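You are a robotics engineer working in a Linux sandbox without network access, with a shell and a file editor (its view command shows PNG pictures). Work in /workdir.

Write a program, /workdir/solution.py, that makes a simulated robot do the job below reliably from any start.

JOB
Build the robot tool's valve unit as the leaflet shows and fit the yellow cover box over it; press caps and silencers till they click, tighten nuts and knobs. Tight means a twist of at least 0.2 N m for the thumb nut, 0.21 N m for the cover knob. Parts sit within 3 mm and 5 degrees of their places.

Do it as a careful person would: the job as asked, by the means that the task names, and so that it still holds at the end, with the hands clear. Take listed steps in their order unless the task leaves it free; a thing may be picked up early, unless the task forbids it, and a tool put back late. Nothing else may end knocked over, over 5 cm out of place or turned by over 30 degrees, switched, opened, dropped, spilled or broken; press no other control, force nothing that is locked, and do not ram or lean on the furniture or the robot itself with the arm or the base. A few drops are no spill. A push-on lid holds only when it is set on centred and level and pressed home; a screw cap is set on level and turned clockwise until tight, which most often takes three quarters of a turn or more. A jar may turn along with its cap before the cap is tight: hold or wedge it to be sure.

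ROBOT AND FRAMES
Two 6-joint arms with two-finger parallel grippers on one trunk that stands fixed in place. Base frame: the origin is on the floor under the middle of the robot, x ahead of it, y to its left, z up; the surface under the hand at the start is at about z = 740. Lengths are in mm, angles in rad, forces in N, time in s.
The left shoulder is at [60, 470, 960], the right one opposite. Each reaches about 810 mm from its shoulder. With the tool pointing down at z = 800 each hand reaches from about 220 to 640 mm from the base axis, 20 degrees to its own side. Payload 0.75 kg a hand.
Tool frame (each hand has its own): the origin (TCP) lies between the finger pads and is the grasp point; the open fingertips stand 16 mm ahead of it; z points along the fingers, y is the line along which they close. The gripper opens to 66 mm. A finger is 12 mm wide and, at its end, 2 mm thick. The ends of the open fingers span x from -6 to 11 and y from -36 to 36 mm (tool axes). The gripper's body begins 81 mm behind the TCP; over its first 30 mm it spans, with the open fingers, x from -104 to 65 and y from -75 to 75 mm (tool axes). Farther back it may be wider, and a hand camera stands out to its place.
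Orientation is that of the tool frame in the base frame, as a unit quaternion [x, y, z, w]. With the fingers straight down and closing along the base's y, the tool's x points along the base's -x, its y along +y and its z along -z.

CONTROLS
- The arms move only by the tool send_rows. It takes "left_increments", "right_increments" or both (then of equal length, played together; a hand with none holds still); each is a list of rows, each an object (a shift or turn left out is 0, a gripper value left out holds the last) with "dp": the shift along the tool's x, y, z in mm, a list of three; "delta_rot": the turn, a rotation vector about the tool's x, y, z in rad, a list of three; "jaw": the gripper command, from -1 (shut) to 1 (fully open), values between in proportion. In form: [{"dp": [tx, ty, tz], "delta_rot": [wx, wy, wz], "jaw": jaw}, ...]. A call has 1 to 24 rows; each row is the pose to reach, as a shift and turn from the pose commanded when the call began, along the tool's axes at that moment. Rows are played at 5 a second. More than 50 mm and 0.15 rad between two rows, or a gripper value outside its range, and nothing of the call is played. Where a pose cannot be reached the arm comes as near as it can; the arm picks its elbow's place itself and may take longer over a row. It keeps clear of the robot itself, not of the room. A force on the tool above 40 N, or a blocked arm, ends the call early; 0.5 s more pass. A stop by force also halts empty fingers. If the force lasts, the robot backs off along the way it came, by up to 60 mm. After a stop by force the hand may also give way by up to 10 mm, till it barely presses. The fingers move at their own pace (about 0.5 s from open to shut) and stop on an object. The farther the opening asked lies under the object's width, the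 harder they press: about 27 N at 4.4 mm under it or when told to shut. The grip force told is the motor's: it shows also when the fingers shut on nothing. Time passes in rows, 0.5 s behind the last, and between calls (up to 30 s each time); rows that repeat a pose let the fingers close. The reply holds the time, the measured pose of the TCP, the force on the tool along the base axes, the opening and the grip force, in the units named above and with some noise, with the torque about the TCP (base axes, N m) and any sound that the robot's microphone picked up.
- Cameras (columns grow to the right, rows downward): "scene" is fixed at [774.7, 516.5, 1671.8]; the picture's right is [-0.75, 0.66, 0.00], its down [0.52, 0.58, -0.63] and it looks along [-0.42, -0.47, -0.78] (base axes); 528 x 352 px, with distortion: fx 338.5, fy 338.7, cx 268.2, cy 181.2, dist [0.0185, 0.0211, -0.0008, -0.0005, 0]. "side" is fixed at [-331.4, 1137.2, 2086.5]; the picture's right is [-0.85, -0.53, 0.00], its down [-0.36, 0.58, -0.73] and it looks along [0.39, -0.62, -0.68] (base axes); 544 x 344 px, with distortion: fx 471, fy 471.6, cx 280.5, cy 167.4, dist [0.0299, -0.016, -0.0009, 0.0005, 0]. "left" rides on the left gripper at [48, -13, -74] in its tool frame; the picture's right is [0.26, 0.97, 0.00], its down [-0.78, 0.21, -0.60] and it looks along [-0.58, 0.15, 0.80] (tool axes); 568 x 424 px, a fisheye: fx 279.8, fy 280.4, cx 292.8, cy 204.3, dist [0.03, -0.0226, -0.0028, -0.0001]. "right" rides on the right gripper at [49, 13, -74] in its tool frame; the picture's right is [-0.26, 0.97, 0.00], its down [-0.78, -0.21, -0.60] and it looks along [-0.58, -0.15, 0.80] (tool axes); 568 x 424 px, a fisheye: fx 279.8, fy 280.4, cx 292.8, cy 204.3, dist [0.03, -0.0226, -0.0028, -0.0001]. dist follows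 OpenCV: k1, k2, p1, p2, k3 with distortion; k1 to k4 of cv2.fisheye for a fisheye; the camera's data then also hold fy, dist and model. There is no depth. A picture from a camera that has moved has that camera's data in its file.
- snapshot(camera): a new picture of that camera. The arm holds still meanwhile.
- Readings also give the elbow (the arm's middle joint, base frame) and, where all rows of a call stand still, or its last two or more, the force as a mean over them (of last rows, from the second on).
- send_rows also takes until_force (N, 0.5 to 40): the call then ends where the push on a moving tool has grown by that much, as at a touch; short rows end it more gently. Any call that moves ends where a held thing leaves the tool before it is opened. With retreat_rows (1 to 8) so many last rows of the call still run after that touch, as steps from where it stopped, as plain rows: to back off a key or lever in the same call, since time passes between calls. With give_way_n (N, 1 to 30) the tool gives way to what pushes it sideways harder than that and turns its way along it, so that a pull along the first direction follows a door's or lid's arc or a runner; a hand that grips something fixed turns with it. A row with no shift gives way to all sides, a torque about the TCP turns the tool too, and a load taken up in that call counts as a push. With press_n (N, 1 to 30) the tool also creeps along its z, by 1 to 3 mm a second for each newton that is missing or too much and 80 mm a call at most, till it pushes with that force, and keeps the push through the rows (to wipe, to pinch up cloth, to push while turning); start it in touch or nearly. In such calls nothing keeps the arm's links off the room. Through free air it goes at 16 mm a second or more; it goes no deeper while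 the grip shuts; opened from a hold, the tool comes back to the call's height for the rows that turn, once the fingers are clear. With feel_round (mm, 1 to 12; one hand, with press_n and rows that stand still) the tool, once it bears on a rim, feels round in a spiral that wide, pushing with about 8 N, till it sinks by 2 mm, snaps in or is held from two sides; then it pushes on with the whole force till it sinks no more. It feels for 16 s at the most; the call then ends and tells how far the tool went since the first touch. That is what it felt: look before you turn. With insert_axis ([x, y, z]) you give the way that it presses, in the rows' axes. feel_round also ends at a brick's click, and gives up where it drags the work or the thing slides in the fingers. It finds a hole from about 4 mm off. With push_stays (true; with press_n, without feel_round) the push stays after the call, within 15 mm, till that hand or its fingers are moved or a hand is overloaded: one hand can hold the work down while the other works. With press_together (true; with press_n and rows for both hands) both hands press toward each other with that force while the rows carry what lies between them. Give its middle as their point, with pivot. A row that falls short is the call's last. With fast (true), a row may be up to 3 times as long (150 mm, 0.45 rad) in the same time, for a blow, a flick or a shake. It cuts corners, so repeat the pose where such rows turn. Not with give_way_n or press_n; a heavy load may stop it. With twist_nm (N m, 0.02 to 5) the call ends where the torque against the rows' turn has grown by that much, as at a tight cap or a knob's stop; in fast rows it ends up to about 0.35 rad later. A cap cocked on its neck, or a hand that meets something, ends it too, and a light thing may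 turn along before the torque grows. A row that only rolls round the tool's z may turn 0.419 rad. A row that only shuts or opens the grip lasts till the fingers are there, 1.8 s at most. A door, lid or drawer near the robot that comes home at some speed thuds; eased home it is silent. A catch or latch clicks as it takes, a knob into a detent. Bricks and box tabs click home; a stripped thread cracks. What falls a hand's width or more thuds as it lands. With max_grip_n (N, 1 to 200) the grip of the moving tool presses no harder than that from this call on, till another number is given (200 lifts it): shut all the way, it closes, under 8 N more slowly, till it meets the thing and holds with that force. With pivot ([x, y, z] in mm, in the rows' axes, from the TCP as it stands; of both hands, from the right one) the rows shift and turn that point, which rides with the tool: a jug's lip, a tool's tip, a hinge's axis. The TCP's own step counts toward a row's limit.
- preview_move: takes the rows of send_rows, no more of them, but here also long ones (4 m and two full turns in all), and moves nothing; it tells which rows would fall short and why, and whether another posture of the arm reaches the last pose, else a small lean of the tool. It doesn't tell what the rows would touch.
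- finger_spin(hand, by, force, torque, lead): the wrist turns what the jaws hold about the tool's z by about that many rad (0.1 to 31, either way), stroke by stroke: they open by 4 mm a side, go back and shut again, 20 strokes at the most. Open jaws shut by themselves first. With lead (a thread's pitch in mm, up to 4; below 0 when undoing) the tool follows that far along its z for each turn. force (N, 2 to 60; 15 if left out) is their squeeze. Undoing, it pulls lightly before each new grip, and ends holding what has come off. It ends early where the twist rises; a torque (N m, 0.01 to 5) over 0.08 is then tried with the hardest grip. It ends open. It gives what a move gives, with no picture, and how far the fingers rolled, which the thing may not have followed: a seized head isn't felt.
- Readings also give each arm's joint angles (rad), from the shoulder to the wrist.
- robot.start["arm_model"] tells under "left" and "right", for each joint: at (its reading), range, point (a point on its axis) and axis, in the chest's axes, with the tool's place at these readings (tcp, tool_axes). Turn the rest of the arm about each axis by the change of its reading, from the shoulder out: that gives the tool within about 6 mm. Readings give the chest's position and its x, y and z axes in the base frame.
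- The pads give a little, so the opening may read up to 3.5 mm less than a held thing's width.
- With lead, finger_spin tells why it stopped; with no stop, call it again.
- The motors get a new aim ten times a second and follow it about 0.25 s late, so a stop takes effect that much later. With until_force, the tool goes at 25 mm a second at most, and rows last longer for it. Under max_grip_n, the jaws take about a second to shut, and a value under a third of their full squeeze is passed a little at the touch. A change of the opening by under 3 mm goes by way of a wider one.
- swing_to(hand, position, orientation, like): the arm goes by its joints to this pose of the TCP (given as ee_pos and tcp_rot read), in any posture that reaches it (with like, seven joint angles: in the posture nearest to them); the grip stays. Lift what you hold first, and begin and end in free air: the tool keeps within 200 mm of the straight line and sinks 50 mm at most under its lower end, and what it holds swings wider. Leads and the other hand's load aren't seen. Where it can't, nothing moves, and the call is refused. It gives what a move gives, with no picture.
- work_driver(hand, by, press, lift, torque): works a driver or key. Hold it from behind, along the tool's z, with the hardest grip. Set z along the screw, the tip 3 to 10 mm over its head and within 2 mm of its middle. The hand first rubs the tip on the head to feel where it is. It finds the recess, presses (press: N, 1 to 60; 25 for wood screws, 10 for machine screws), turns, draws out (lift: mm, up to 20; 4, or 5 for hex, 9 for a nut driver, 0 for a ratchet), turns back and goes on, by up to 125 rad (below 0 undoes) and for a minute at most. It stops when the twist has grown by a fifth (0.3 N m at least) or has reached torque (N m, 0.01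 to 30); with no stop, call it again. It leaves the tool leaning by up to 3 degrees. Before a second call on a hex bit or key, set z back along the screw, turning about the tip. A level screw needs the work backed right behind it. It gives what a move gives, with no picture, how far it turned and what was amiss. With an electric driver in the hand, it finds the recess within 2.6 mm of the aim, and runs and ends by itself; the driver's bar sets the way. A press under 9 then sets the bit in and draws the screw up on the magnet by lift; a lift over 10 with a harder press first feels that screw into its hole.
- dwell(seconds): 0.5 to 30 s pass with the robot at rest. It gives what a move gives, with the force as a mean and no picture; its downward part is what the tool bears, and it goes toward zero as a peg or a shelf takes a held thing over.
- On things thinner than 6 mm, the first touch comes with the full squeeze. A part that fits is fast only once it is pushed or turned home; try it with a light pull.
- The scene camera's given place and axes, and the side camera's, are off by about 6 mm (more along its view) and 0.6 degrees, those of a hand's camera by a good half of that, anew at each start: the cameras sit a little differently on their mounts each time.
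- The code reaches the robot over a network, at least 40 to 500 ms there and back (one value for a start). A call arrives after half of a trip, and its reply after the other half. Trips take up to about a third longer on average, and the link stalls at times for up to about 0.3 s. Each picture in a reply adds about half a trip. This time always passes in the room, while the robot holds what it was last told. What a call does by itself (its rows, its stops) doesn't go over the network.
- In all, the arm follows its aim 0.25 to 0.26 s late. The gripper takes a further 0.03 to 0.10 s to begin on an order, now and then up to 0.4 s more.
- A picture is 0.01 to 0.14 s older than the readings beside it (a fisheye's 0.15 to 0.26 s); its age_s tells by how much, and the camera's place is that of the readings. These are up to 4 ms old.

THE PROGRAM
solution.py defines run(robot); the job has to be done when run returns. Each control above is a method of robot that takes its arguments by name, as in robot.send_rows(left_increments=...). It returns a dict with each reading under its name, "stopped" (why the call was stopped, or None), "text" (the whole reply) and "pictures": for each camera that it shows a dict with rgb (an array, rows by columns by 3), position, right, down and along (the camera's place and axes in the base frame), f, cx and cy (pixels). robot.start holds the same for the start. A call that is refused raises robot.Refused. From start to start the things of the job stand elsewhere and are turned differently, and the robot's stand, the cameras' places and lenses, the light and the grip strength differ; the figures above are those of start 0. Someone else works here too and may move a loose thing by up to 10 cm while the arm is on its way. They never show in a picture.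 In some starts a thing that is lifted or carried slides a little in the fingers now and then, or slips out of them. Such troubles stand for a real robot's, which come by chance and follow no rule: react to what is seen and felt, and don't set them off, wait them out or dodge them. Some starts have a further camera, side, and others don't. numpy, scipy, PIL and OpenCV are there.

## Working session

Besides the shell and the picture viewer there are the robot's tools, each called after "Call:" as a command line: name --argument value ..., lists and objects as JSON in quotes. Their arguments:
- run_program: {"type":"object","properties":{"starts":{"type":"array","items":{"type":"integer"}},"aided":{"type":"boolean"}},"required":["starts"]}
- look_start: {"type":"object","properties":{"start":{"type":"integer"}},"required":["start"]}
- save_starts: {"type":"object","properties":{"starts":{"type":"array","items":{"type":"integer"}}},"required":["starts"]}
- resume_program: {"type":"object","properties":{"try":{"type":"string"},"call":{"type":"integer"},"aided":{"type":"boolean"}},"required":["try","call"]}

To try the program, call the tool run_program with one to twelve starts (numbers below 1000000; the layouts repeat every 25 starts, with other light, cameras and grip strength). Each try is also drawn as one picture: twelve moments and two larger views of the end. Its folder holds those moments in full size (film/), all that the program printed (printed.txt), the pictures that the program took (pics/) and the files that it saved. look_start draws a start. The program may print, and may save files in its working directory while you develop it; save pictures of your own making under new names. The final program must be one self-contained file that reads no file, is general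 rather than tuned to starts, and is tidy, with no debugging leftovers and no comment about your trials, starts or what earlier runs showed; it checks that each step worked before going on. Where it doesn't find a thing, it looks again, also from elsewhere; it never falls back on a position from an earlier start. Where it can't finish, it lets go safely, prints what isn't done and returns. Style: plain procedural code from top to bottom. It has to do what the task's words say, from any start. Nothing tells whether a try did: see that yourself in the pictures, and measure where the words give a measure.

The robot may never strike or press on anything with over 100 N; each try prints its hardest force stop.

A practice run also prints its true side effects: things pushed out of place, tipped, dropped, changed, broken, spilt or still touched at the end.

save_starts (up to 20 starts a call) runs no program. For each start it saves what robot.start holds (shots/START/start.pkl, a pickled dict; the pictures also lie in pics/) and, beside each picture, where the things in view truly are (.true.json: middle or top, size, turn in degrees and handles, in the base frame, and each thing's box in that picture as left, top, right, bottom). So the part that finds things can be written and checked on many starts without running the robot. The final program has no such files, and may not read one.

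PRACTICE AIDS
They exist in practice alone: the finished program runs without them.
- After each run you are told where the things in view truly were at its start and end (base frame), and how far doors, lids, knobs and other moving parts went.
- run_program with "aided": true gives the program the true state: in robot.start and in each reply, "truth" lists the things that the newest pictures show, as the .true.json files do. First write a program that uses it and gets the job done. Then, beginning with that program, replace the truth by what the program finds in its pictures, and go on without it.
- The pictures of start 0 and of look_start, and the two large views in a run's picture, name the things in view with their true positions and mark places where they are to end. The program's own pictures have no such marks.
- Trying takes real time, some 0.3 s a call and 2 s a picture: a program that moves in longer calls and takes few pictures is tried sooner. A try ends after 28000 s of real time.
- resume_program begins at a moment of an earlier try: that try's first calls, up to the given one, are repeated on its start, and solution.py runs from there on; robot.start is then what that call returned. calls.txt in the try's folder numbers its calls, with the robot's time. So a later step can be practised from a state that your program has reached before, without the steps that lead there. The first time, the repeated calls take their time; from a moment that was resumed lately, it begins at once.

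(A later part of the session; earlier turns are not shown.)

Call:
run_program --starts '[700,701,712,718,722,703,704,707,709,711,717,723]'

```text
start 700: the program ran to its end; ended at 1644 s after 790 calls; force stops 0; side effects: none; picture: runs/036_start700/film.png
truly, at the start (base frame, mm): air valve middle [545.0, -11.0, 774.0], turned -130.0 degrees; solenoid coil middle [209.0, 3.0, 752.0], turned 105.0 degrees; air valve middle [367.0, 374.0, 774.0], turned -144.0 degrees; solenoid coil middle [223.0, 234.0, 752.0], turned -164.0 degrees; air valve middle [613.0, 276.0, 774.0], turned 99.0 degrees; solenoid coil middle [343.0, 482.0, 752.0], turned -179.0 degrees; blanking block middle [569.0, 144.0, 758.0], turned 178.0 degrees; clamp bar middle [283.0, 192.0, 756.0], turned -97.0 degrees; yellow cover middle [327.0, -505.0, 815.0], turned -174.0 degrees; coil cap middle [366.0, 122.0, 746.0], turned 164.0 degrees; coil cap middle [220.0, -119.0, 746.0], turned -138.0 degrees; coil cap middle [217.0, -56.0, 746.0], turned -119.0 degrees; thumb nut middle [264.0, 43.0, 747.0], turned 176.0 degrees; exhaust silencer middle [312.0, 346.0, 759.0], turned 125.0 degrees; cover knob middle [510.0, -334.0, 749.0], turned 81.0 degrees; thumb nut middle [426.0, -303.0, 747.0], turned -157.0 degrees
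truly, at the end (base frame, mm): air valve middle [382.0, -34.0, 814.0], turned -90.0 degrees; air valve middle [382.0, -2.0, 814.0], turned -90.0 degrees; solenoid coil middle [395.0, -34.0, 828.0], turned -55.0 degrees; air valve middle [382.0, -98.0, 814.0], turned -90.0 degrees; solenoid coil middle [396.0, -3.0, 828.0], turned 121.0 degrees; blanking block middle [382.0, -66.0, 798.0], turned 90.0 degrees; clamp bar middle [366.0, -51.0, 820.0], turned 90.0 degrees; yellow cover middle [394.0, -52.0, 827.0], turned -90.0 degrees; coil cap middle [395.0, -2.0, 846.0], turned 149.0 degrees; thumb nut middle [366.0, 26.0, 831.0], turned -142.0 degrees; exhaust silencer middle [433.0, -82.0, 797.0], turned 51.0 degrees; cover knob middle [425.0, 45.0, 869.0], turned 75.0 degrees; thumb nut middle [366.0, -126.0, 831.0], turned -21.0 degrees; exhaust silencer middle [433.0, -18.0, 797.0], turned -75.0 degrees; cover knob middle [425.0, -145.0, 869.0], turned -34.0 degrees; bar rest middle [283.0, 192.0, 746.0], turned -97.0 degrees
The valve unit is built and covered.

start 701: the program ran to its end; ended at 1473 s after 775 calls; force stops 0; side effects: none; picture: runs/036_start701/film.png
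truly, at the start (base frame, mm): air valve middle [416.0, 479.0, 774.0], turned -70.0 degrees; solenoid coil middle [627.0, 370.0, 752.0], turned -122.0 degrees; air valve middle [408.0, 415.0, 774.0], turned -93.0 degrees; solenoid coil middle [453.0, 351.0, 752.0], turned 12.0 degrees; air valve middle [633.0, 502.0, 774.0], turned 5.0 degrees; solenoid coil middle [610.0, 235.0, 752.0], turned -13.0 degrees; blanking block middle [624.0, 141.0, 758.0], turned -58.0 degrees; clamp bar middle [305.0, 309.0, 756.0], turned -118.0 degrees; yellow cover middle [531.0, -329.0, 815.0], turned -58.0 degrees; coil cap middle [286.0, 157.0, 746.0], turned 48.0 degrees; coil cap middle [416.0, 587.0, 746.0], turned -135.0 degrees; coil cap middle [350.0, 427.0, 746.0], turned 148.0 degrees; thumb nut middle [287.0, -44.0, 747.0], turned -35.0 degrees; exhaust silencer middle [566.0, 6.0, 759.0], turned 102.0 degrees; cover knob middle [439.0, -78.0, 749.0], turned -157.0 degrees; thumb nut middle [273.0, 56.0, 747.0], turned -72.0 degrees
truly, at the end (base frame, mm): air valve middle [432.0, 148.0, 814.0], turned -90.0 degrees; solenoid coil middle [445.0, 115.0, 828.0], turned 175.0 degrees; air valve middle [432.0, 116.0, 814.0], turned -90.0 degrees; solenoid coil middle [445.0, 148.0, 828.0], turned -21.0 degrees; air valve middle [432.0, 52.0, 814.0], turned -90.0 degrees; solenoid coil middle [445.0, 52.0, 828.0], turned 35.0 degrees; blanking block middle [432.0, 84.0, 798.0], turned -90.0 degrees; clamp bar middle [416.0, 99.0, 820.0], turned 90.0 degrees; yellow cover middle [444.0, 101.0, 827.0], turned -90.0 degrees; coil cap middle [445.0, 51.0, 846.0], turned 64.0 degrees; coil cap middle [445.0, 148.0, 846.0], turned 164.0 degrees; coil cap middle [445.0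, 116.0, 846.0], turned 118.0 degrees; thumb nut middle [416.0, 24.0, 831.0], turned 17.0 degrees; exhaust silencer middle [483.0, 68.0, 797.0], turned 146.0 degrees; cover knob middle [475.0, 195.0, 869.0], turned 31.0 degrees; thumb nut middle [416.0, 176.0, 831.0], turned -43.0 degrees
The valve unit is built and covered.

start 712: the program ran to its end; ended at 1996 s after 1007 calls; force stops 1, the hardest at 40 N; side effects: none; picture: runs/036_start712/film.png
truly, at the start (base frame, mm): air valve middle [352.0, 563.0, 774.0], turned 82.0 degrees; solenoid coil middle [717.0, 498.0, 752.0], turned -147.0 degrees; air valve middle [621.0, 426.0, 774.0], turned -166.0 degrees; solenoid coil middle [370.0, 458.0, 752.0], turned 142.0 degrees; air valve middle [605.0, 234.0, 774.0], turned 77.0 degrees; solenoid coil middle [297.0, 305.0, 752.0], turned 89.0 degrees; blanking block middle [625.0, 29.0, 758.0], turned 151.0 degrees; clamp bar middle [237.0, 371.0, 756.0], turned -89.0 degrees; yellow cover middle [412.0, -227.0, 815.0], turned 104.0 degrees; coil cap middle [414.0, 301.0, 746.0], turned -45.0 degrees; coil cap middle [274.0, 80.0, 746.0], turned 141.0 degrees; coil cap middle [428.0, 498.0, 746.0], turned -58.0 degrees; thumb nut middle [279.0, -12.0, 747.0], turned 112.0 degrees; exhaust silencer middle [438.0, 351.0, 749.0], turned -81.0 degrees; cover knob middle [549.0, -202.0, 749.0], turned 26.0 degrees; thumb nut middle [273.0, 129.0, 747.0], turned -113.0 degrees
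truly, at the end (base frame, mm): air valve middle [432.0, 148.0, 814.0], turned -90.0 degrees; solenoid coil middle [445.0, 53.0, 828.0], turned -141.0 degrees; air valve middle [432.0, 116.0, 814.0], turned -90.0 degrees; solenoid coil middle [445.0, 149.0, 828.0], turned 114.0 degrees; air valve middle [432.0, 52.0, 814.0], turned -90.0 degrees; solenoid coil middle [446.0, 116.0, 828.0], turned 53.0 degrees; blanking block middle [432.0, 84.0, 798.0], turned 90.0 degrees; clamp bar middle [416.0, 99.0, 820.0], turned -90.0 degrees; yellow cover middle [444.0, 101.0, 827.0], turned -90.0 degrees; coil cap middle [445.0, 148.0, 846.0], turned -59.0 degrees; coil cap middle [445.0, 52.0, 846.0], turned -145.0 degrees; coil cap middle [445.0, 116.0, 846.0], turned -103.0 degrees; thumb nut middle [416.0, 176.0, 831.0], turned 138.0 degrees; exhaust silencer middle [483.0, 68.0, 797.0], turned 49.0 degrees; cover knob middle [475.0, 5.0, 869.0], turned 79.0 degrees; thumb nut middle [416.0, 24.0, 831.0], turned 10.0 degrees
The valve unit is built and covered.

start 718: the program ran to its end; ended at 1891 s after 943 calls; force stops 0; side effects: none; picture: runs/036_start718/film.png
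truly, at the start (base frame, mm): air valve middle [498.0, 580.0, 751.0], turned 113.0 degrees; solenoid coil middle [417.0, 511.0, 752.0], turned -24.0 degrees; air valve middle [417.0, 302.0, 774.0], turned 97.0 degrees; solenoid coil middle [428.0, 362.0, 752.0], turned 106.0 degrees; air valve middle [648.0, 274.0, 774.0], turned 161.0 degrees; solenoid coil middle [403.0, 426.0, 752.0], turned -13.0 degrees; blanking block middle [686.0, 415.0, 758.0], turned -157.0 degrees; clamp bar middle [329.0, 351.0, 756.0], turned -92.0 degrees; yellow cover middle [437.0, -313.0, 815.0], turned -134.0 degrees; coil cap middle [640.0, 331.0, 746.0], turned 81.0 degrees; coil cap middle [234.0, 277.0, 746.0], turned -161.0 degrees; coil cap middle [619.0, 140.0, 746.0], turned 72.0 degrees; thumb nut middle [271.0, 216.0, 747.0], turned 68.0 degrees; exhaust silencer middle [562.0, 49.0, 759.0], turned -171.0 degrees; cover knob middle [366.0, -121.0, 749.0], turned -24.0 degrees; thumb nut middle [236.0, 155.0, 747.0], turned -91.0 degrees
truly, at the end (base frame, mm): air valve middle [432.0, 52.0, 814.0], turned -90.0 degrees; solenoid coil middle [445.0, 52.0, 828.0], turned -23.0 degrees; air valve middle [432.0, 148.0, 814.0], turned -90.0 degrees; solenoid coil middle [445.0, 148.0, 828.0], turned 74.0 degrees; air valve middle [432.0, 115.0, 814.0], turned -90.0 degrees; solenoid coil middle [446.0, 115.0, 828.0], turned -84.0 degrees; blanking block middle [432.0, 84.0, 798.0], turned 90.0 degrees; clamp bar middle [417.0, 101.0, 820.0], turned 90.0 degrees; yellow cover middle [443.0, 101.0, 827.0], turned -90.0 degrees; coil cap middle [445.0, 115.0, 846.0], turned 36.0 degrees; coil cap middle [445.0, 148.0, 846.0], turned -161.0 degrees; coil cap middle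 [445.0, 52.0, 846.0], turned 30.0 degrees; thumb nut middle [416.0, 176.0, 831.0], turned 156.0 degrees; exhaust silencer middle [483.0, 68.0, 797.0], turned -171.0 degrees; cover knob middle [475.0, 195.0, 869.0], turned 79.0 degrees; thumb nut middle [416.0, 24.0, 831.0], turned 40.0 degrees
The valve unit is built and covered.

start 722: the program ran to its end; ended at 1781 s after 939 calls; force stops 1, the hardest at 40 N; side effects: none; picture: runs/036_start722/film.png
truly, at the start (base frame, mm): air valve middle [631.0, 124.0, 774.0], turned -179.0 degrees; solenoid coil middle [351.0, 452.0, 752.0], turned 163.0 degrees; air valve middle [433.0, 564.0, 774.0], turned 0.0 degrees; solenoid coil middle [625.0, 567.0, 752.0], turned -8.0 degrees; air valve middle [693.0, 447.0, 774.0], turned 70.0 degrees; solenoid coil middle [274.0, 118.0, 752.0], turned 131.0 degrees; blanking block middle [228.0, 325.0, 758.0], turned -174.0 degrees; clamp bar middle [290.0, 360.0, 756.0], turned -90.0 degrees; yellow cover middle [581.0, -278.0, 815.0], turned 149.0 degrees; coil cap middle [411.0, 271.0, 746.0], turned -88.0 degrees; coil cap middle [438.0, 383.0, 746.0], turned -89.0 degrees; coil cap middle [608.0, 345.0, 746.0], turned 59.0 degrees; thumb nut middle [593.0, -71.0, 747.0], turned 60.0 degrees; exhaust silencer middle [240.0, 454.0, 759.0], turned -15.0 degrees; cover knob middle [334.0, -115.0, 749.0], turned 93.0 degrees; thumb nut middle [596.0, 213.0, 747.0], turned 72.0 degrees
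truly, at the end (base frame, mm): air valve middle [432.0, 116.0, 814.0], turned -90.0 degrees; solenoid coil middle [445.0, 149.0, 828.0], turned 113.0 degrees; air valve middle [432.0, 148.0, 814.0], turned -90.0 degrees; solenoid coil middle [445.0, 52.0, 828.0], turned -7.0 degrees; air valve middle [432.0, 52.0, 814.0], turned -90.0 degrees; solenoid coil middle [445.0, 116.0, 828.0], turned 140.0 degrees; blanking block middle [432.0, 84.0, 798.0], turned 90.0 degrees; clamp bar middle [417.0, 100.0, 820.0], turned 90.0 degrees; yellow cover middle [445.0, 101.0, 827.0], turned -90.0 degrees; coil cap middle [445.0, 52.0, 846.0], turned -103.0 degrees; coil cap middle [445.0, 148.0, 846.0], turned -103.0 degrees; coil cap middle [445.0, 116.0, 846.0], turned 29.0 degrees; thumb nut middle [416.0, 24.0, 831.0], turned 96.0 degrees; exhaust silencer middle [483.0, 132.0, 797.0], turned -45.0 degrees; cover knob middle [475.0, 195.0, 869.0], turned 86.0 degrees; thumb nut middle [416.0, 176.0, 831.0], turned 159.0 degrees
The valve unit is built and covered.

start 703: the program ran to its end; ended at 1627 s after 811 calls; force stops 0; side effects: none; picture: runs/036_start703/film.png
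truly, at the start (base frame, mm): air valve middle [433.0, 296.0, 760.0], turned -169.0 degrees; solenoid coil middle [758.0, 259.0, 752.0], turned 19.0 degrees; air valve middle [619.0, 221.0, 751.0], turned -69.0 degrees; solenoid coil middle [405.0, 269.0, 752.0], turned 13.0 degrees; air valve middle [301.0, 434.0, 774.0], turned 130.0 degrees; solenoid coil middle [584.0, 40.0, 752.0], turned 64.0 degrees; blanking block middle [425.0, 191.0, 758.0], turned -30.0 degrees; clamp bar middle [334.0, 287.0, 756.0], turned -81.0 degrees; yellow cover middle [407.0, -297.0, 815.0], turned 176.0 degrees; coil cap middle [427.0, 395.0, 746.0], turned 16.0 degrees; coil cap middle [243.0, 313.0, 746.0], turned -106.0 degrees; coil cap middle [259.0, 14.0, 746.0], turned -99.0 degrees; thumb nut middle [252.0, -116.0, 747.0], turned 107.0 degrees; exhaust silencer middle [614.0, -48.0, 759.0], turned -122.0 degrees; cover knob middle [512.0, -176.0, 749.0], turned -58.0 degrees; thumb nut middle [619.0, -97.0, 747.0], turned 88.0 degrees
truly, at the end (base frame, mm): air valve middle [432.0, 16.0, 814.0], turned -90.0 degrees; solenoid coil middle [445.0, -48.0, 828.0], turned -44.0 degrees; air valve middle [432.0, -48.0, 814.0], turned -90.0 degrees; solenoid coil middle [445.0, 48.0, 828.0], turned -4.0 degrees; air valve middle [432.0, 48.0, 814.0], turned -90.0 degrees; solenoid coil middle [445.0, 16.0, 828.0], turned 36.0 degrees; blanking block middle [432.0, -16.0, 798.0], turned -89.0 degrees; clamp bar middle [416.0, 0.0, 820.0], turned 90.0 degrees; yellow cover middle [444.0, -1.0, 827.0], turned -90.0 degrees; coil cap middle [445.0, 48.0, 846.0], turned -14.0 degrees; coil cap middle [445.0, -48.0, 846.0], turned 28.0 degrees; coil cap middle [445.0,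 16.0, 846.0], turned -9.0 degrees; thumb nut middle [416.0, 76.0, 831.0], turned -77.0 degrees; exhaust silencer middle [483.0, -32.0, 797.0], turned -151.0 degrees; cover knob middle [475.0, 95.0, 869.0], turned 116.0 degrees; thumb nut middle [416.0, -76.0, 831.0], turned -175.0 degrees
The valve unit is built and covered.

start 704: the program ran to its end; ended at 2003 s after 835 calls; force stops 0; side effects: none; picture: runs/036_start704/film.png
truly, at the start (base frame, mm): air valve middle [311.0, 398.0, 774.0], turned 161.0 degrees; solenoid coil middle [277.0, 258.0, 752.0], turned 85.0 degrees; air valve middle [725.0, 194.0, 774.0], turned -23.0 degrees; solenoid coil middle [406.0, 504.0, 752.0], turned -8.0 degrees; air valve middle [584.0, 44.0, 751.0], turned 17.0 degrees; solenoid coil middle [600.0, 135.0, 752.0], turned -61.0 degrees; blanking block middle [329.0, 218.0, 758.0], turned -153.0 degrees; clamp bar middle [398.0, 293.0, 756.0], turned -88.0 degrees; yellow cover middle [403.0, -350.0, 815.0], turned 4.0 degrees; coil cap middle [447.0, 170.0, 746.0], turned 157.0 degrees; coil cap middle [291.0, 56.0, 746.0], turned 118.0 degrees; coil cap middle [290.0, -28.0, 746.0], turned -130.0 degrees; thumb nut middle [239.0, -6.0, 747.0], turned 90.0 degrees; exhaust silencer middle [607.0, 253.0, 759.0], turned 179.0 degrees; cover knob middle [446.0, -210.0, 749.0], turned -15.0 degrees; thumb nut middle [614.0, -75.0, 747.0], turned 97.0 degrees
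truly, at the end (base frame, mm): air valve middle [432.0, 48.0, 814.0], turned -90.0 degrees; solenoid coil middle [445.0, 15.0, 828.0], turned 99.0 degrees; air valve middle [432.0, -48.0, 814.0], turned -90.0 degrees; solenoid coil middle [445.0, 48.0, 828.0], turned -55.0 degrees; air valve middle [432.0, 16.0, 814.0], turned -90.0 degrees; solenoid coil middle [445.0, -48.0, 828.0], turned -85.0 degrees; blanking block middle [432.0, -16.0, 798.0], turned -90.0 degrees; clamp bar middle [416.0, -1.0, 820.0], turned 90.0 degrees; yellow cover middle [444.0, -1.0, 827.0], turned -90.0 degrees; coil cap middle [445.0, 48.0, 846.0], turned 158.0 degrees; coil cap middle [445.0, 16.0, 846.0], turned 118.0 degrees; coil cap middle [445.0, -48.0, 846.0], turned -145.0 degrees; thumb nut middle [416.0, 76.0, 831.0], turned -56.0 degrees; exhaust silencer middle [483.0, 32.0, 797.0], turned -166.0 degrees; cover knob middle [475.0, 95.0, 869.0], turned 53.0 degrees; thumb nut middle [416.0, -76.0, 831.0], turned 156.0 degrees
The valve unit is built and covered.

start 707: the program ran to its end; ended at 1634 s after 787 calls; force stops 0; side effects: none; picture: runs/036_start707/film.png
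truly, at the start (base frame, mm): air valve middle [407.0, 348.0, 774.0], turned 102.0 degrees; solenoid coil middle [581.0, 140.0, 752.0], turned -65.0 degrees; air valve middle [350.0, 231.0, 774.0], turned -118.0 degrees; solenoid coil middle [582.0, 69.0, 752.0], turned -68.0 degrees; air valve middle [532.0, -111.0, 774.0], turned -158.0 degrees; solenoid coil middle [617.0, 197.0, 752.0], turned -161.0 degrees; blanking block middle [526.0, -230.0, 758.0], turned -105.0 degrees; clamp bar middle [249.0, 142.0, 756.0], turned -57.0 degrees; yellow cover middle [498.0, -534.0, 815.0], turned -95.0 degrees; coil cap middle [588.0, 255.0, 746.0], turned -80.0 degrees; coil cap middle [345.0, 393.0, 746.0], turned -108.0 degrees; coil cap middle [240.0, -235.0, 746.0], turned 166.0 degrees; thumb nut middle [367.0, -383.0, 747.0], turned 162.0 degrees; exhaust silencer middle [528.0, -15.0, 759.0], turned -16.0 degrees; cover knob middle [360.0, -330.0, 749.0], turned 11.0 degrees; thumb nut middle [428.0, -342.0, 747.0], turned -57.0 degrees
truly, at the end (base frame, mm): air valve middle [382.0, -198.0, 814.0], turned -90.0 degrees; solenoid coil middle [395.0, -102.0, 828.0], turned -75.0 degrees; air valve middle [382.0, -134.0, 814.0], turned -90.0 degrees; solenoid coil middle [395.0, -198.0, 828.0], turned -143.0 degrees; air valve middle [382.0, -102.0, 814.0], turned -90.0 degrees; solenoid coil middle [395.0, -134.0, 828.0], turned 154.0 degrees; blanking block middle [382.0, -166.0, 798.0], turned -90.0 degrees; clamp bar middle [367.0, -150.0, 820.0], turned -90.0 degrees; yellow cover middle [395.0, -151.0, 827.0], turned -90.0 degrees; coil cap middle [395.0, -134.0, 846.0], turned -96.0 degrees; coil cap middle [395.0, -198.0, 846.0], turned -168.0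 degrees; coil cap middle [395.0, -102.0, 846.0], turned -179.0 degrees; thumb nut middle [366.0, -74.0, 831.0], turned -76.0 degrees; exhaust silencer middle [433.0, -182.0, 797.0], turned -47.0 degrees; cover knob middle [425.0, -55.0, 869.0], turned 119.0 degrees; thumb nut middle [366.0, -226.0, 831.0], turned -163.0 degrees
The valve unit is built and covered.

start 709: the program ran to its end; ended at 1863 s after 942 calls; force stops 0; side effects: none; picture: runs/036_start709/film.png
truly, at the start (base frame, mm): air valve middle [253.0, 340.0, 774.0], turned 114.0 degrees; solenoid coil middle [416.0, 134.0, 752.0], turned 13.0 degrees; air valve middle [441.0, 197.0, 774.0], turned 15.0 degrees; solenoid coil middle [436.0, 414.0, 752.0], turned -164.0 degrees; air valve middle [429.0, 100.0, 751.0], turned -62.0 degrees; solenoid coil middle [603.0, 36.0, 752.0], turned 86.0 degrees; blanking block middle [378.0, 212.0, 758.0], turned 47.0 degrees; clamp bar middle [285.0, 90.0, 756.0], turned -103.0 degrees; yellow cover middle [420.0, -468.0, 815.0], turned 34.0 degrees; coil cap middle [331.0, 350.0, 746.0], turned -135.0 degrees; coil cap middle [625.0, 103.0, 746.0], turned 112.0 degrees; coil cap middle [585.0, -32.0, 746.0], turned -14.0 degrees; thumb nut middle [297.0, -102.0, 747.0], turned -30.0 degrees; exhaust silencer middle [618.0, 261.0, 759.0], turned 159.0 degrees; cover knob middle [630.0, -88.0, 749.0], turned 64.0 degrees; thumb nut middle [330.0, -307.0, 747.0], turned 127.0 degrees
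truly, at the end (base frame, mm): air valve middle [432.0, -148.0, 814.0], turned -90.0 degrees; solenoid coil middle [446.0, -52.0, 828.0], turned 15.0 degrees; air valve middle [432.0, -84.0, 814.0], turned -90.0 degrees; solenoid coil middle [445.0, -84.0, 828.0], turned 170.0 degrees; air valve middle [432.0, -52.0, 814.0], turned -90.0 degrees; solenoid coil middle [445.0, -148.0, 828.0], turned -82.0 degrees; blanking block middle [432.0, -116.0, 798.0], turned 90.0 degrees; clamp bar middle [416.0, -100.0, 820.0], turned -90.0 degrees; yellow cover middle [444.0, -101.0, 827.0], turned -90.0 degrees; coil cap middle [445.0, -52.0, 846.0], turned -124.0 degrees; coil cap middle [445.0, -84.0, 846.0], turned 82.0 degrees; coil cap middle [445.0, -148.0, 846.0], turned -30.0 degrees; thumb nut middle [416.0, -176.0, 831.0], turned 107.0 degrees; exhaust silencer middle [483.0, -132.0, 797.0], turned 24.0 degrees; cover knob middle [475.0, -195.0, 869.0], turned -136.0 degrees; thumb nut middle [416.0, -24.0, 831.0], turned 168.0 degrees
The valve unit is built and covered.

start 711: the program ran to its end; ended at 1691 s after 845 calls; force stops 0; side effects: none; picture: runs/036_start711/film.png
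truly, at the start (base frame, mm): air valve middle [354.0, -22.0, 774.0], turned -68.0 degrees; solenoid coil middle [438.0, 1.0, 752.0], turned -142.0 degrees; air valve middle [465.0, 203.0, 774.0], turned -164.0 degrees; solenoid coil middle [442.0, 107.0, 752.0], turned 99.0 degrees; air valve middle [677.0, 198.0, 774.0], turned 34.0 degrees; solenoid coil middle [352.0, 212.0, 752.0], turned 178.0 degrees; blanking block middle [606.0, 59.0, 758.0], turned -180.0 degrees; clamp bar middle [251.0, 72.0, 756.0], turned -102.0 degrees; yellow cover middle [565.0, -523.0, 815.0], turned -173.0 degrees; coil cap middle [334.0, 106.0, 746.0], turned -44.0 degrees; coil cap middle [327.0, 160.0, 746.0], turned 36.0 degrees; coil cap middle [639.0, -83.0, 746.0], turned 145.0 degrees; thumb nut middle [598.0, -142.0, 747.0], turned -146.0 degrees; exhaust silencer middle [400.0, 247.0, 759.0], turned -110.0 degrees; cover knob middle [273.0, -161.0, 749.0], turned 64.0 degrees; thumb nut middle [567.0, -284.0, 747.0], turned -89.0 degrees
truly, at the end (base frame, mm): air valve middle [432.0, -152.0, 814.0], turned -91.0 degrees; solenoid coil middle [445.0, -152.0, 828.0], turned -98.0 degrees; air valve middle [432.0, -184.0, 814.0], turned -91.0 degrees; solenoid coil middle [444.0, -184.0, 828.0], turned 98.0 degrees; air valve middle [432.0, -248.0, 814.0], turned -90.0 degrees; solenoid coil middle [444.0, -248.0, 828.0], turned 122.0 degrees; blanking block middle [432.0, -216.0, 798.0], turned 91.0 degrees; clamp bar middle [416.0, -201.0, 820.0], turned -90.0 degrees; yellow cover middle [444.0, -200.0, 827.0], turned -90.0 degrees; coil cap middle [445.0, -153.0, 846.0], turned -59.0 degrees; coil cap middle [445.0, -185.0, 846.0], turned 6.0 degrees; coil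 cap middle [445.0, -248.0, 846.0], turned 175.0 degrees; thumb nut middle [416.0, -276.0, 831.0], turned 135.0 degrees; exhaust silencer middle [483.0, -232.0, 797.0], turned -170.0 degrees; cover knob middle [475.0, -105.0, 869.0], turned 124.0 degrees; thumb nut middle [416.0, -124.0, 831.0], turned -38.0 degrees
The valve unit is built and covered.

start 717: the program ran to its end; ended at 1798 s after 836 calls; force stops 1, the hardest at 40 N; side effects: none; picture: runs/036_start717/film.png
truly, at the start (base frame, mm): air valve middle [416.0, 409.0, 774.0], turned 61.0 degrees; solenoid coil middle [355.0, 504.0, 752.0], turned 12.0 degrees; air valve middle [632.0, 258.0, 774.0], turned 16.0 degrees; solenoid coil middle [745.0, 238.0, 752.0], turned 118.0 degrees; air valve middle [475.0, 176.0, 751.0], turned -134.0 degrees; solenoid coil middle [421.0, 255.0, 752.0], turned -162.0 degrees; blanking block middle [276.0, 56.0, 758.0], turned -77.0 degrees; clamp bar middle [254.0, 257.0, 756.0], turned -72.0 degrees; yellow cover middle [419.0, -424.0, 815.0], turned 55.0 degrees; coil cap middle [351.0, 295.0, 746.0], turned 154.0 degrees; coil cap middle [635.0, 452.0, 746.0], turned -147.0 degrees; coil cap middle [601.0, 171.0, 746.0], turned 48.0 degrees; thumb nut middle [612.0, -137.0, 747.0], turned 39.0 degrees; exhaust silencer middle [480.0, 422.0, 764.0], turned -17.0 degrees; cover knob middle [383.0, -170.0, 749.0], turned -108.0 degrees; thumb nut middle [593.0, -14.0, 747.0], turned 105.0 degrees
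truly, at the end (base frame, mm): air valve middle [432.0, 48.0, 814.0], turned -90.0 degrees; solenoid coil middle [445.0, 16.0, 828.0], turned -55.0 degrees; air valve middle [432.0, 16.0, 814.0], turned -90.0 degrees; solenoid coil middle [444.0, -48.0, 828.0], turned 44.0 degrees; air valve middle [432.0, -48.0, 814.0], turned -90.0 degrees; solenoid coil middle [445.0, 48.0, 828.0], turned -176.0 degrees; blanking block middle [432.0, -16.0, 798.0], turned -90.0 degrees; yellow cover middle [445.0, -1.0, 827.0], turned -90.0 degrees; coil cap middle [445.0, 16.0, 846.0], turned 124.0 degrees; coil cap middle [445.0, 48.0, 846.0], turned 168.0 degrees; coil cap middle [445.0, -48.0, 846.0], turned 18.0 degrees; thumb nut middle [416.0, 76.0, 831.0], turned 169.0 degrees; exhaust silencer middle [483.0, -32.0, 797.0], turned 137.0 degrees; cover knob middle [475.0, -95.0, 869.0], turned -28.0 degrees; thumb nut middle [416.0, -76.0, 831.0], turned -121.0 degrees; exhaust silencer middle [483.0, 32.0, 797.0], turned 45.0 degrees
The valve unit is built and covered.

start 723: the program ran to its end; ended at 1947 s after 888 calls; force stops 0; side effects: none; picture: runs/036_start723/film.png
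truly, at the start (base frame, mm): air valve middle [606.0, 361.0, 751.0], turned -130.0 degrees; solenoid coil middle [631.0, 104.0, 752.0], turned 92.0 degrees; air valve middle [620.0, 198.0, 774.0], turned -44.0 degrees; solenoid coil middle [321.0, 273.0, 752.0], turned -95.0 degrees; air valve middle [386.0, 337.0, 774.0], turned -18.0 degrees; solenoid coil middle [352.0, 160.0, 752.0], turned -154.0 degrees; blanking block middle [414.0, 80.0, 758.0], turned 99.0 degrees; clamp bar middle [262.0, 182.0, 756.0], turned -86.0 degrees; yellow cover middle [582.0, -493.0, 815.0], turned -54.0 degrees; coil cap middle [355.0, 64.0, 746.0], turned -143.0 degrees; coil cap middle [233.0, 37.0, 746.0], turned -37.0 degrees; coil cap middle [290.0, -166.0, 746.0], turned 142.0 degrees; thumb nut middle [245.0, -132.0, 747.0], turned 174.0 degrees; exhaust silencer middle [286.0, 5.0, 759.0], turned 119.0 degrees; cover knob middle [502.0, -305.0, 749.0], turned 102.0 degrees; thumb nut middle [348.0, -396.0, 747.0], turned 90.0 degrees
truly, at the end (base frame, mm): air valve middle [432.0, -148.0, 814.0], turned -90.0 degrees; solenoid coil middle [445.0, -85.0, 828.0], turned 37.0 degrees; air valve middle [432.0, -84.0, 814.0], turned -91.0 degrees; solenoid coil middle [446.0, -148.0, 828.0], turned -39.0 degrees; air valve middle [432.0, -52.0, 814.0], turned -91.0 degrees; solenoid coil middle [445.0, -52.0, 828.0], turned -115.0 degrees; blanking block middle [432.0, -116.0, 798.0], turned 90.0 degrees; clamp bar middle [416.0, -100.0, 820.0], turned -90.0 degrees; yellow cover middle [444.0, -101.0, 827.0], turned -90.0 degrees; coil cap middle [445.0, -148.0, 846.0], turned 172.0 degrees; coil cap middle [445.0, -84.0, 846.0], turned -156.0 degrees; coil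 cap middle [445.0, -52.0, 846.0], turned 126.0 degrees; thumb nut middle [416.0, -176.0, 831.0], turned -11.0 degrees; exhaust silencer middle [483.0, -68.0, 797.0], turned 104.0 degrees; cover knob middle [475.0, -5.0, 869.0], turned 107.0 degrees; thumb nut middle [416.0, -24.0, 831.0], turned -173.0 degrees
The valve unit is built and covered.
```

```bash
cd /workdir; cat dev/ov.sh; G="===|LOST|SLIP|STOP|OOR|pop|thud" W=260 dev/ov.sh $(ls runs | grep ^036) | cut -c1-260; grep -h "gap" runs/036*/trace.txt | tr '\n' ';'
```

```text
#!/bin/bash
# overview of a run: plans and events
for r in "$@"; do echo "=== $r"; awk '/^  #/{n=substr($1,2)+0} /^== plan/{s=$0; sub(/== plan /,"",s); gsub(/  */," ",s); sub(/\] [0-9.]* [0-9.]* stroke/,"] s",s); gsub(/\. /," ",s); gsub(/\.\]/,"]",s); printf "\n#%d %s", n, s} /LOST|SLIPPED|no route/{printf " %s", $1} /rub_in/{printf " rub"} /stopped in row/&&!/torque grew/{printf " STOP"} /out of reach/{printf " OOR"} /pulled up/{printf " pull%s",$4} /^   stroke/{printf " %s%s",$5,($3=="True"?"T":"")} /^   miss/{printf " m%s",$2} /heard:/{h=$0; sub(/.*heard: */,"",h); printf " <%s>", substr(h,1,12)}' /workdir/runs/$r/trace.txt | grep -iE "${G:-.}" | cut -c1-${W:-250}; done
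=== 036_start700
#138 valve left cost 3.6 final w 54 tilt 24>24 [360 190 740] [383 -99 780] s 0 STOP SLIPPED LOST
=== 036_start701
=== 036_start703
#319 thumb nut right cost 7.2 final w 26 tilt 24>24 [614 -97 740] [411 -76 824] s 210 pull0.3 1.2 1.8 2.3 2.9 3.5 4.1 4.7 5.3 5.6 5.8 6.0 6.1T 6.3T 5.6 5.8 6.0 6.2 6.4T STOP 6.6T
=== 036_start704
=== 036_start707
#187 clamp bar right cost 5.2 final w 18 tilt 24>24 [249 140 752] [ 366 -152 816] s 0 LOST
#312 thumb nut right cost 2.3 final w 26 tilt 0>0 [ 428 -344 740] [ 366 -228 824] s 315 LOST
=== 036_start709
#479 coil left cost 6.7 final w 26 tilt 45>45 [608 35 740] [ 449 -148 816] s 0 STOP <thud> SLIPPED LOST
=== 036_start711
=== 036_start712
#105 valve left cost 1.0 final w 54 tilt 0>0 [347 566 740] [427 151 780] s 0 SLIPPED STOP LOST
#148 valve left cost 1.0 final w 54 tilt 8>8 [616 428 740] [427 119 780] s 0 SLIPPED STOP LOST
#241 clamp bar left cost 3.7 final w 18 tilt 8>8 [232 374 752] [411 103 816] s 0 OOR
#270 thumb nut left cost 2.2 final w 26 tilt 0>0 [275 -9 740] [411 179 824] s 315 SLIPPED STOP LOST
#361 thumb nut left cost 2.5 final w 26 tilt 0>0 [269 132 740] [411 27 824] s 315 STOP pull17.1 pull0.5 1.7 2.6 3.5 4.4 5.2 5.6 5.8 6.0 6.1T 6.2T 5.6 5.8 6.0 6.2 6.4 6.5T 6.6T
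#521 coil left cost 0.7 final w 26 tilt 0>0 [364 460 740] [441 151 816] s 0 LOST
=== 036_start717
#81 silencer left cost 2.2 final w 15 tilt 24>24 [476 420 740] [478 -34 778] s 0 LOST
#107 silencer left cost 17.8 REGRIP w 15 tilt 11>10 [230 110 750] [230 110 750] s 0 OOR
#310 thumb nut right cost 11.6 REGRIP w 26 tilt 40>40 [588 -17 740] [ 290 -190 740] s 0 LOST
#659 knob left cost 2.8 final w 29 tilt 0>0 [283 -34 740] [470 93 860] s 300 STOP pull2.8 2.1 3.1 4.2 5.2 6.2 7.1 7.4 7.6T 7.7T
=== 036_start718
#531 cap left cost 3.0 final w 18 tilt 24>24 [630 143 740] [456 54 840] s 0 LOST
=== 036_start722
#730 knob right cost 10.6 final w 29 tilt 35>35 [ 472 -112 740] [476 7 860] s 90 STOP pull37.3 pull0.1 0.6 0.9 1.2 1.6 1.9 2.2 2.5 2.8 3.1 3.4 3.7 4.1 4.4 4.7 5.0 5.3 5.6 5.9 6.2 6.6 6.9 7.1 7.4 7.6 7.7T 7.8T
=== 036_start723
#210 clamp bar right cost 6.8 final w 18 tilt 30>30 [264 184 752] [418 -97 816] s 0 STOP SLIPPED LOST
#248 clamp bar right cost 2.0 final w 18 tilt 0>0 [270 -20 740] [418 -97 816] s 0 LOST
   height 0.3 gap 0.7;   height 0.2 gap 0.5;   height 0.7 gap 0.9;   height 0.1 gap 0.3;   height 0.5 gap 0.7;   height 0.4 gap 0.6;   height 0.1 gap 0.3;   height -0.2 gap 0.4;   height 0.4 gap 0.6;   height -0.0 gap 0.2;   height 0.5 gap 1.5;   height 0.1 gap 0.5;
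```

```bash
cd /workdir; for r in $(ls runs | grep ^036); do echo "$r snaps $(grep -c 'heard:.*snap' runs/$r/trace.txt) other sounds: $(grep -o 'heard:.*' runs/$r/trace.txt | grep -v snap | sort | uniq -c | tr '\n' ' ')"; G="nut|knob" W=400 dev/ov.sh $r | grep final | sed -E 's/ cost.* s ([0-9]+)/ s\1/' | cut -c1-200; done; ls runs/036_start700; cat runs/036_start700/printed.txt
```

```text
036_start700 snaps 5 other sounds: 
#231 thumb nut left s315 pull2.7 1.7 2.6 3.5 4.4 5.2 5.4
#300 thumb nut right s300 pull10.6 pull1.9 1.7 2.5 3.3 4.2 5.0 5.6 5.8 6.0 6.2T 6.3T 5.6 5.8 6.0 6.2 6.4T 6.5T
#592 knob left s150 pull4.2 1.0 1.6 2.1 2.6 3.1 3.6 4.2 4.7 5.2 5.7 6.2 6.8 7.1 7.4 7.6 7.7T 7.8T
#707 knob right s300 pull2.9 2.1 3.1 4.2 5.2 6.2 7.1 7.4 7.6 7.7T 7.8T
036_start701 snaps 5 other sounds: 
#160 thumb nut left s315 pull0.9 1.7 2.6 3.5 4.4 5.2 5.4
#215 thumb nut left s135 pull2.9 0.8 1.1 1.5 1.9 2.2 2.6 3.0 3.4 3.8 4.1 4.5 4.9 5.2 5.6 5.8 6.0 6.0T 6.1T 5.6 5.8 6.0 6.2 6.4 6.6T 6.6T
#516 knob left s315 pull0.2 2.2 3.3 4.4 5.5 6.6 7.1 7.4 7.6T 7.7T
#591 knob right s90 pull0.3 0.6 0.9 1.2 1.6 1.9 2.2 2.5 2.8 3.1 3.4 3.7 4.1 4.4 4.7 5.0 5.3 5.6 5.9 6.2 6.6 6.9 7.1 7.4 7.6T 7.7T
036_start703 snaps 5 other sounds: 
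#243 thumb nut left s225 pull2.3 1.3 1.9 2.5 3.1 3.8 4.4 5.0 5.3
#319 thumb nut right s210 pull0.3 1.2 1.8 2.3 2.9 3.5 4.1 4.7 5.3 5.6 5.8 6.0 6.1T 6.3T 5.6 5.8 6.0 6.2 6.4T STOP 6.6T
#616 knob left s300 pull0.9 2.1 3.1 4.2 5.2 6.2 7.1 7.4 7.6T 7.6T
#701 knob right s150 pull0.3 1.0 1.6 2.1 2.6 3.1 3.6 4.2 4.7 5.2 5.7 6.2 6.8 7.1 7.4 7.6T 7.7T
036_start704 snaps 5 other sounds: 
#219 thumb nut left s315 pull2.1 1.7 2.6 3.5 4.4 5.2 5.4
#283 thumb nut right s150 pull0.0 0.8 1.2 1.7 2.1 2.5 2.9 3.3 3.7 4.2 4.6 5.0 5.4 5.6 5.8 6.0 6.2T 6.4T 5.6 5.8 6.0 6.2T 6.3T
#595 knob left s150 pull0.4 1.0 1.6 2.1 2.6 3.1 3.6 4.2 4.7 5.2 5.7 6.2 6.8 7.1 7.4 7.6 7.7T 7.7T
#711 knob right s135 pull6.2 0.9 1.4 1.9 2.3 2.8 3.3 3.7 4.2 4.7 5.2 5.6 6.1 6.6 7.0 7.3 7.5 7.5T 7.6T
036_start707 snaps 5 other sounds: 
#241 thumb nut right s285 pull12.8 pull0.5 1.6 2.4 3.2 4.0 4.8 5.3
#312 thumb nut right s315 LOST
#326 thumb nut right s315 pull0.7 1.7 2.6 3.5 4.4 5.2 5.6 5.8 6.0 6.1T 6.1T 5.6 5.8 6.0 6.2 6.4T 6.4T
#617 knob right s315 pull0.4 2.2 3.3 4.4 5.5 6.6 7.1 7.4 7.6T 7.7T
#698 knob right s300
#703 knob right s300 pull0.5 2.1 3.1 4.2 5.2 6.2 7.1 7.4 7.6T 7.6T
036_start709 snaps 5 other sounds:       1 heard: thud 
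#228 thumb nut right s150 pull16.5 pull2.9 0.8 1.2 1.7 2.1 2.5 2.9 3.3 3.7 4.2 4.6 5.0 5.3
#324 thumb nut right s315 pull0.2 1.7 2.6 3.5 4.4 5.2 5.6 5.8 6.0 6.1T 6.2T 5.6 5.8 6.0 6.1T 6.3 6.4T
#642 knob right s90 pull0.2 0.6 0.9 1.2 1.6 1.9 2.2 2.5 2.8 3.1 3.4 3.7 4.1 4.4 4.7 5.0 5.3 5.6 5.9 6.2 6.6 6.9 7.1 7.4 7.6 7.7T 7.9T
#862 knob right s300 pull0.4 2.1 3.1 4.2 5.2 6.2 7.1 7.4 7.6T 7.7T
036_start711 snaps 5 other sounds: 
#303 thumb nut right s285 pull1.4 1.6 2.4 3.2 4.0 4.8 5.3
#368 thumb nut right s330 pull0.6 1.8 2.7 3.7 4.6 5.5 5.7 5.9 6.1 6.2T 6.3T 5.6 5.8 6.0 6.2 6.4 6.6T 6.6T
#663 knob right s300 pull0.5 2.1 3.1 4.2 5.2 6.2 7.1 7.4 7.6 7.7T 7.7T
#756 knob right s315 pull1.0 2.2 3.3 4.4 5.5 6.6 7.1 7.4 7.6 7.9 7.9T 8.0T
036_start712 snaps 5 other sounds: 
#270 thumb nut left s315 SLIPPED STOP LOST
#295 thumb nut left s315 pull2.2 1.7 2.6 3.5 4.4 5.2 5.4
#361 thumb nut left s315 STOP pull17.1 pull0.5 1.7 2.6 3.5 4.4 5.2 5.6 5.8 6.0 6.1T 6.2T 5.6 5.8 6.0 6.2 6.4 6.5T 6.6T
#710 knob left s315 pull1.1 2.2 3.3 4.4 5.5 6.6 7.1 7.4 7.6 7.8T 7.8T
#796 knob right s90 pull0.3 0.8T 1.1 1.4 1.8 2.1 2.4 2.7 3.0 3.3 3.6 3.9 4.2 4.6 4.9 5.2 5.5 5.8 6.1 6.4 6.8 7.1 7.3 7.5 7.8 7.9T 8.0T
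036_start717 snaps 5 other sounds: 
#251 thumb nut left s315 pull0.4 1.7 2.6 3.5 4.4 5.2 5.4
#347 thumb nut right s300 pull0.8 1.7 2.5 3.3 4.2 5.0 5.6 5.8 6.0 6.2 6.4 6.6 6.8 6.9T 7.0T 5.6 5.8 6.0 6.1T 6.2T
#656 knob left s300
#659 knob left s300 STOP pull2.8 2.1 3.1 4.2 5.2 6.2 7.1 7.4 7.6T 7.7T
#750 knob right s300 pull4.5 2.1 3.1 4.2 5.2 6.2 7.1 7.4 7.6T 7.7T
036_start718 snaps 5 other sounds: 
#203 thumb nut left s315 pull1.7 1.7 2.6 3.5 4.4 5.2 5.4
#268 thumb nut left s135 pull0.1 0.8 1.1 1.5 1.9 2.2 2.6 3.0 3.4 3.8 4.1 4.5 4.9 5.2 5.6 5.8 6.0 6.1T 6.2T 5.6 5.8 6.0 6.2 6.3T 6.5T
#637 knob left s300 pull-0.1 2.1 3.1 4.2 5.2 6.2 7.1 7.4 7.6T 7.7T
#720 knob left s90 pull19.9 pull21.7 pull0.2 0.6 0.9 1.2 1.6 1.9 2.2 2.5 2.8 3.1 3.4 3.7 4.1 4.4 4.7 5.0 5.3 5.6 5.9 6.2 6.6 6.9 7.1 7.4 7.6 7.7T 7.9T
036_start722 snaps 5 other sounds: 
#189 thumb nut left s315 pull2.7 1.7 2.6 3.5 4.4 5.2 5.4
#249 thumb nut right s105 pull4.3 0.6 0.9 1.2 1.5 1.7 2.0 2.3 2.6 2.9 3.2 3.5 3.8 4.1 4.4 4.7 5.0 5.2 5.5 5.7 5.9 6.1 6.3 6.4T 6.6T 5.6 5.8 6.0 6.2 6.4 6.6 6.8 7.0 7.1T 7.3T
#654 knob left s300 pull1.8 2.1 3.1 4.2 5.2 6.2 7.1 7.4 7.6T 7.6T
#730 knob right s90 STOP pull37.3 pull0.1 0.6 0.9 1.2 1.6 1.9 2.2 2.5 2.8 3.1 3.4 3.7 4.1 4.4 4.7 5.0 5.3 5.6 5.9 6.2 6.6 6.9 7.1 7.4 7.6 7.7T 7.8T
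036_start723 snaps 5 other sounds: 
#288 thumb nut right s135 pull4.1 0.8 1.1 1.5 1.9 2.2 2.6 3.0 3.4 3.8 4.1 4.5 4.9 5.2
#375 thumb nut right s315 pull2.2 1.7 2.6 3.5 4.4 5.2 5.6 5.8 6.0 6.2 6.4 6.6 6.7T 6.8T 5.6 5.8 6.0 6.1T 6.2T
#629 knob right s90 pull-0.0 0.6 0.9 1.2 1.6 1.9 2.2 2.5 2.8 3.1 3.4 3.7 4.1 4.4 4.7 5.0 5.3 5.6 5.9 6.2 6.6 6.9 7.1 7.4 7.6 7.9T 7.9T
#813 knob right s300 pull0.1 2.1 3.1 4.2 5.2 6.2 7.1 7.4 7.6T 7.7T
c
calls.txt
film
film.png
pics
printed.txt
solution.py
trace.txt
v
The valve unit is built and covered.
```

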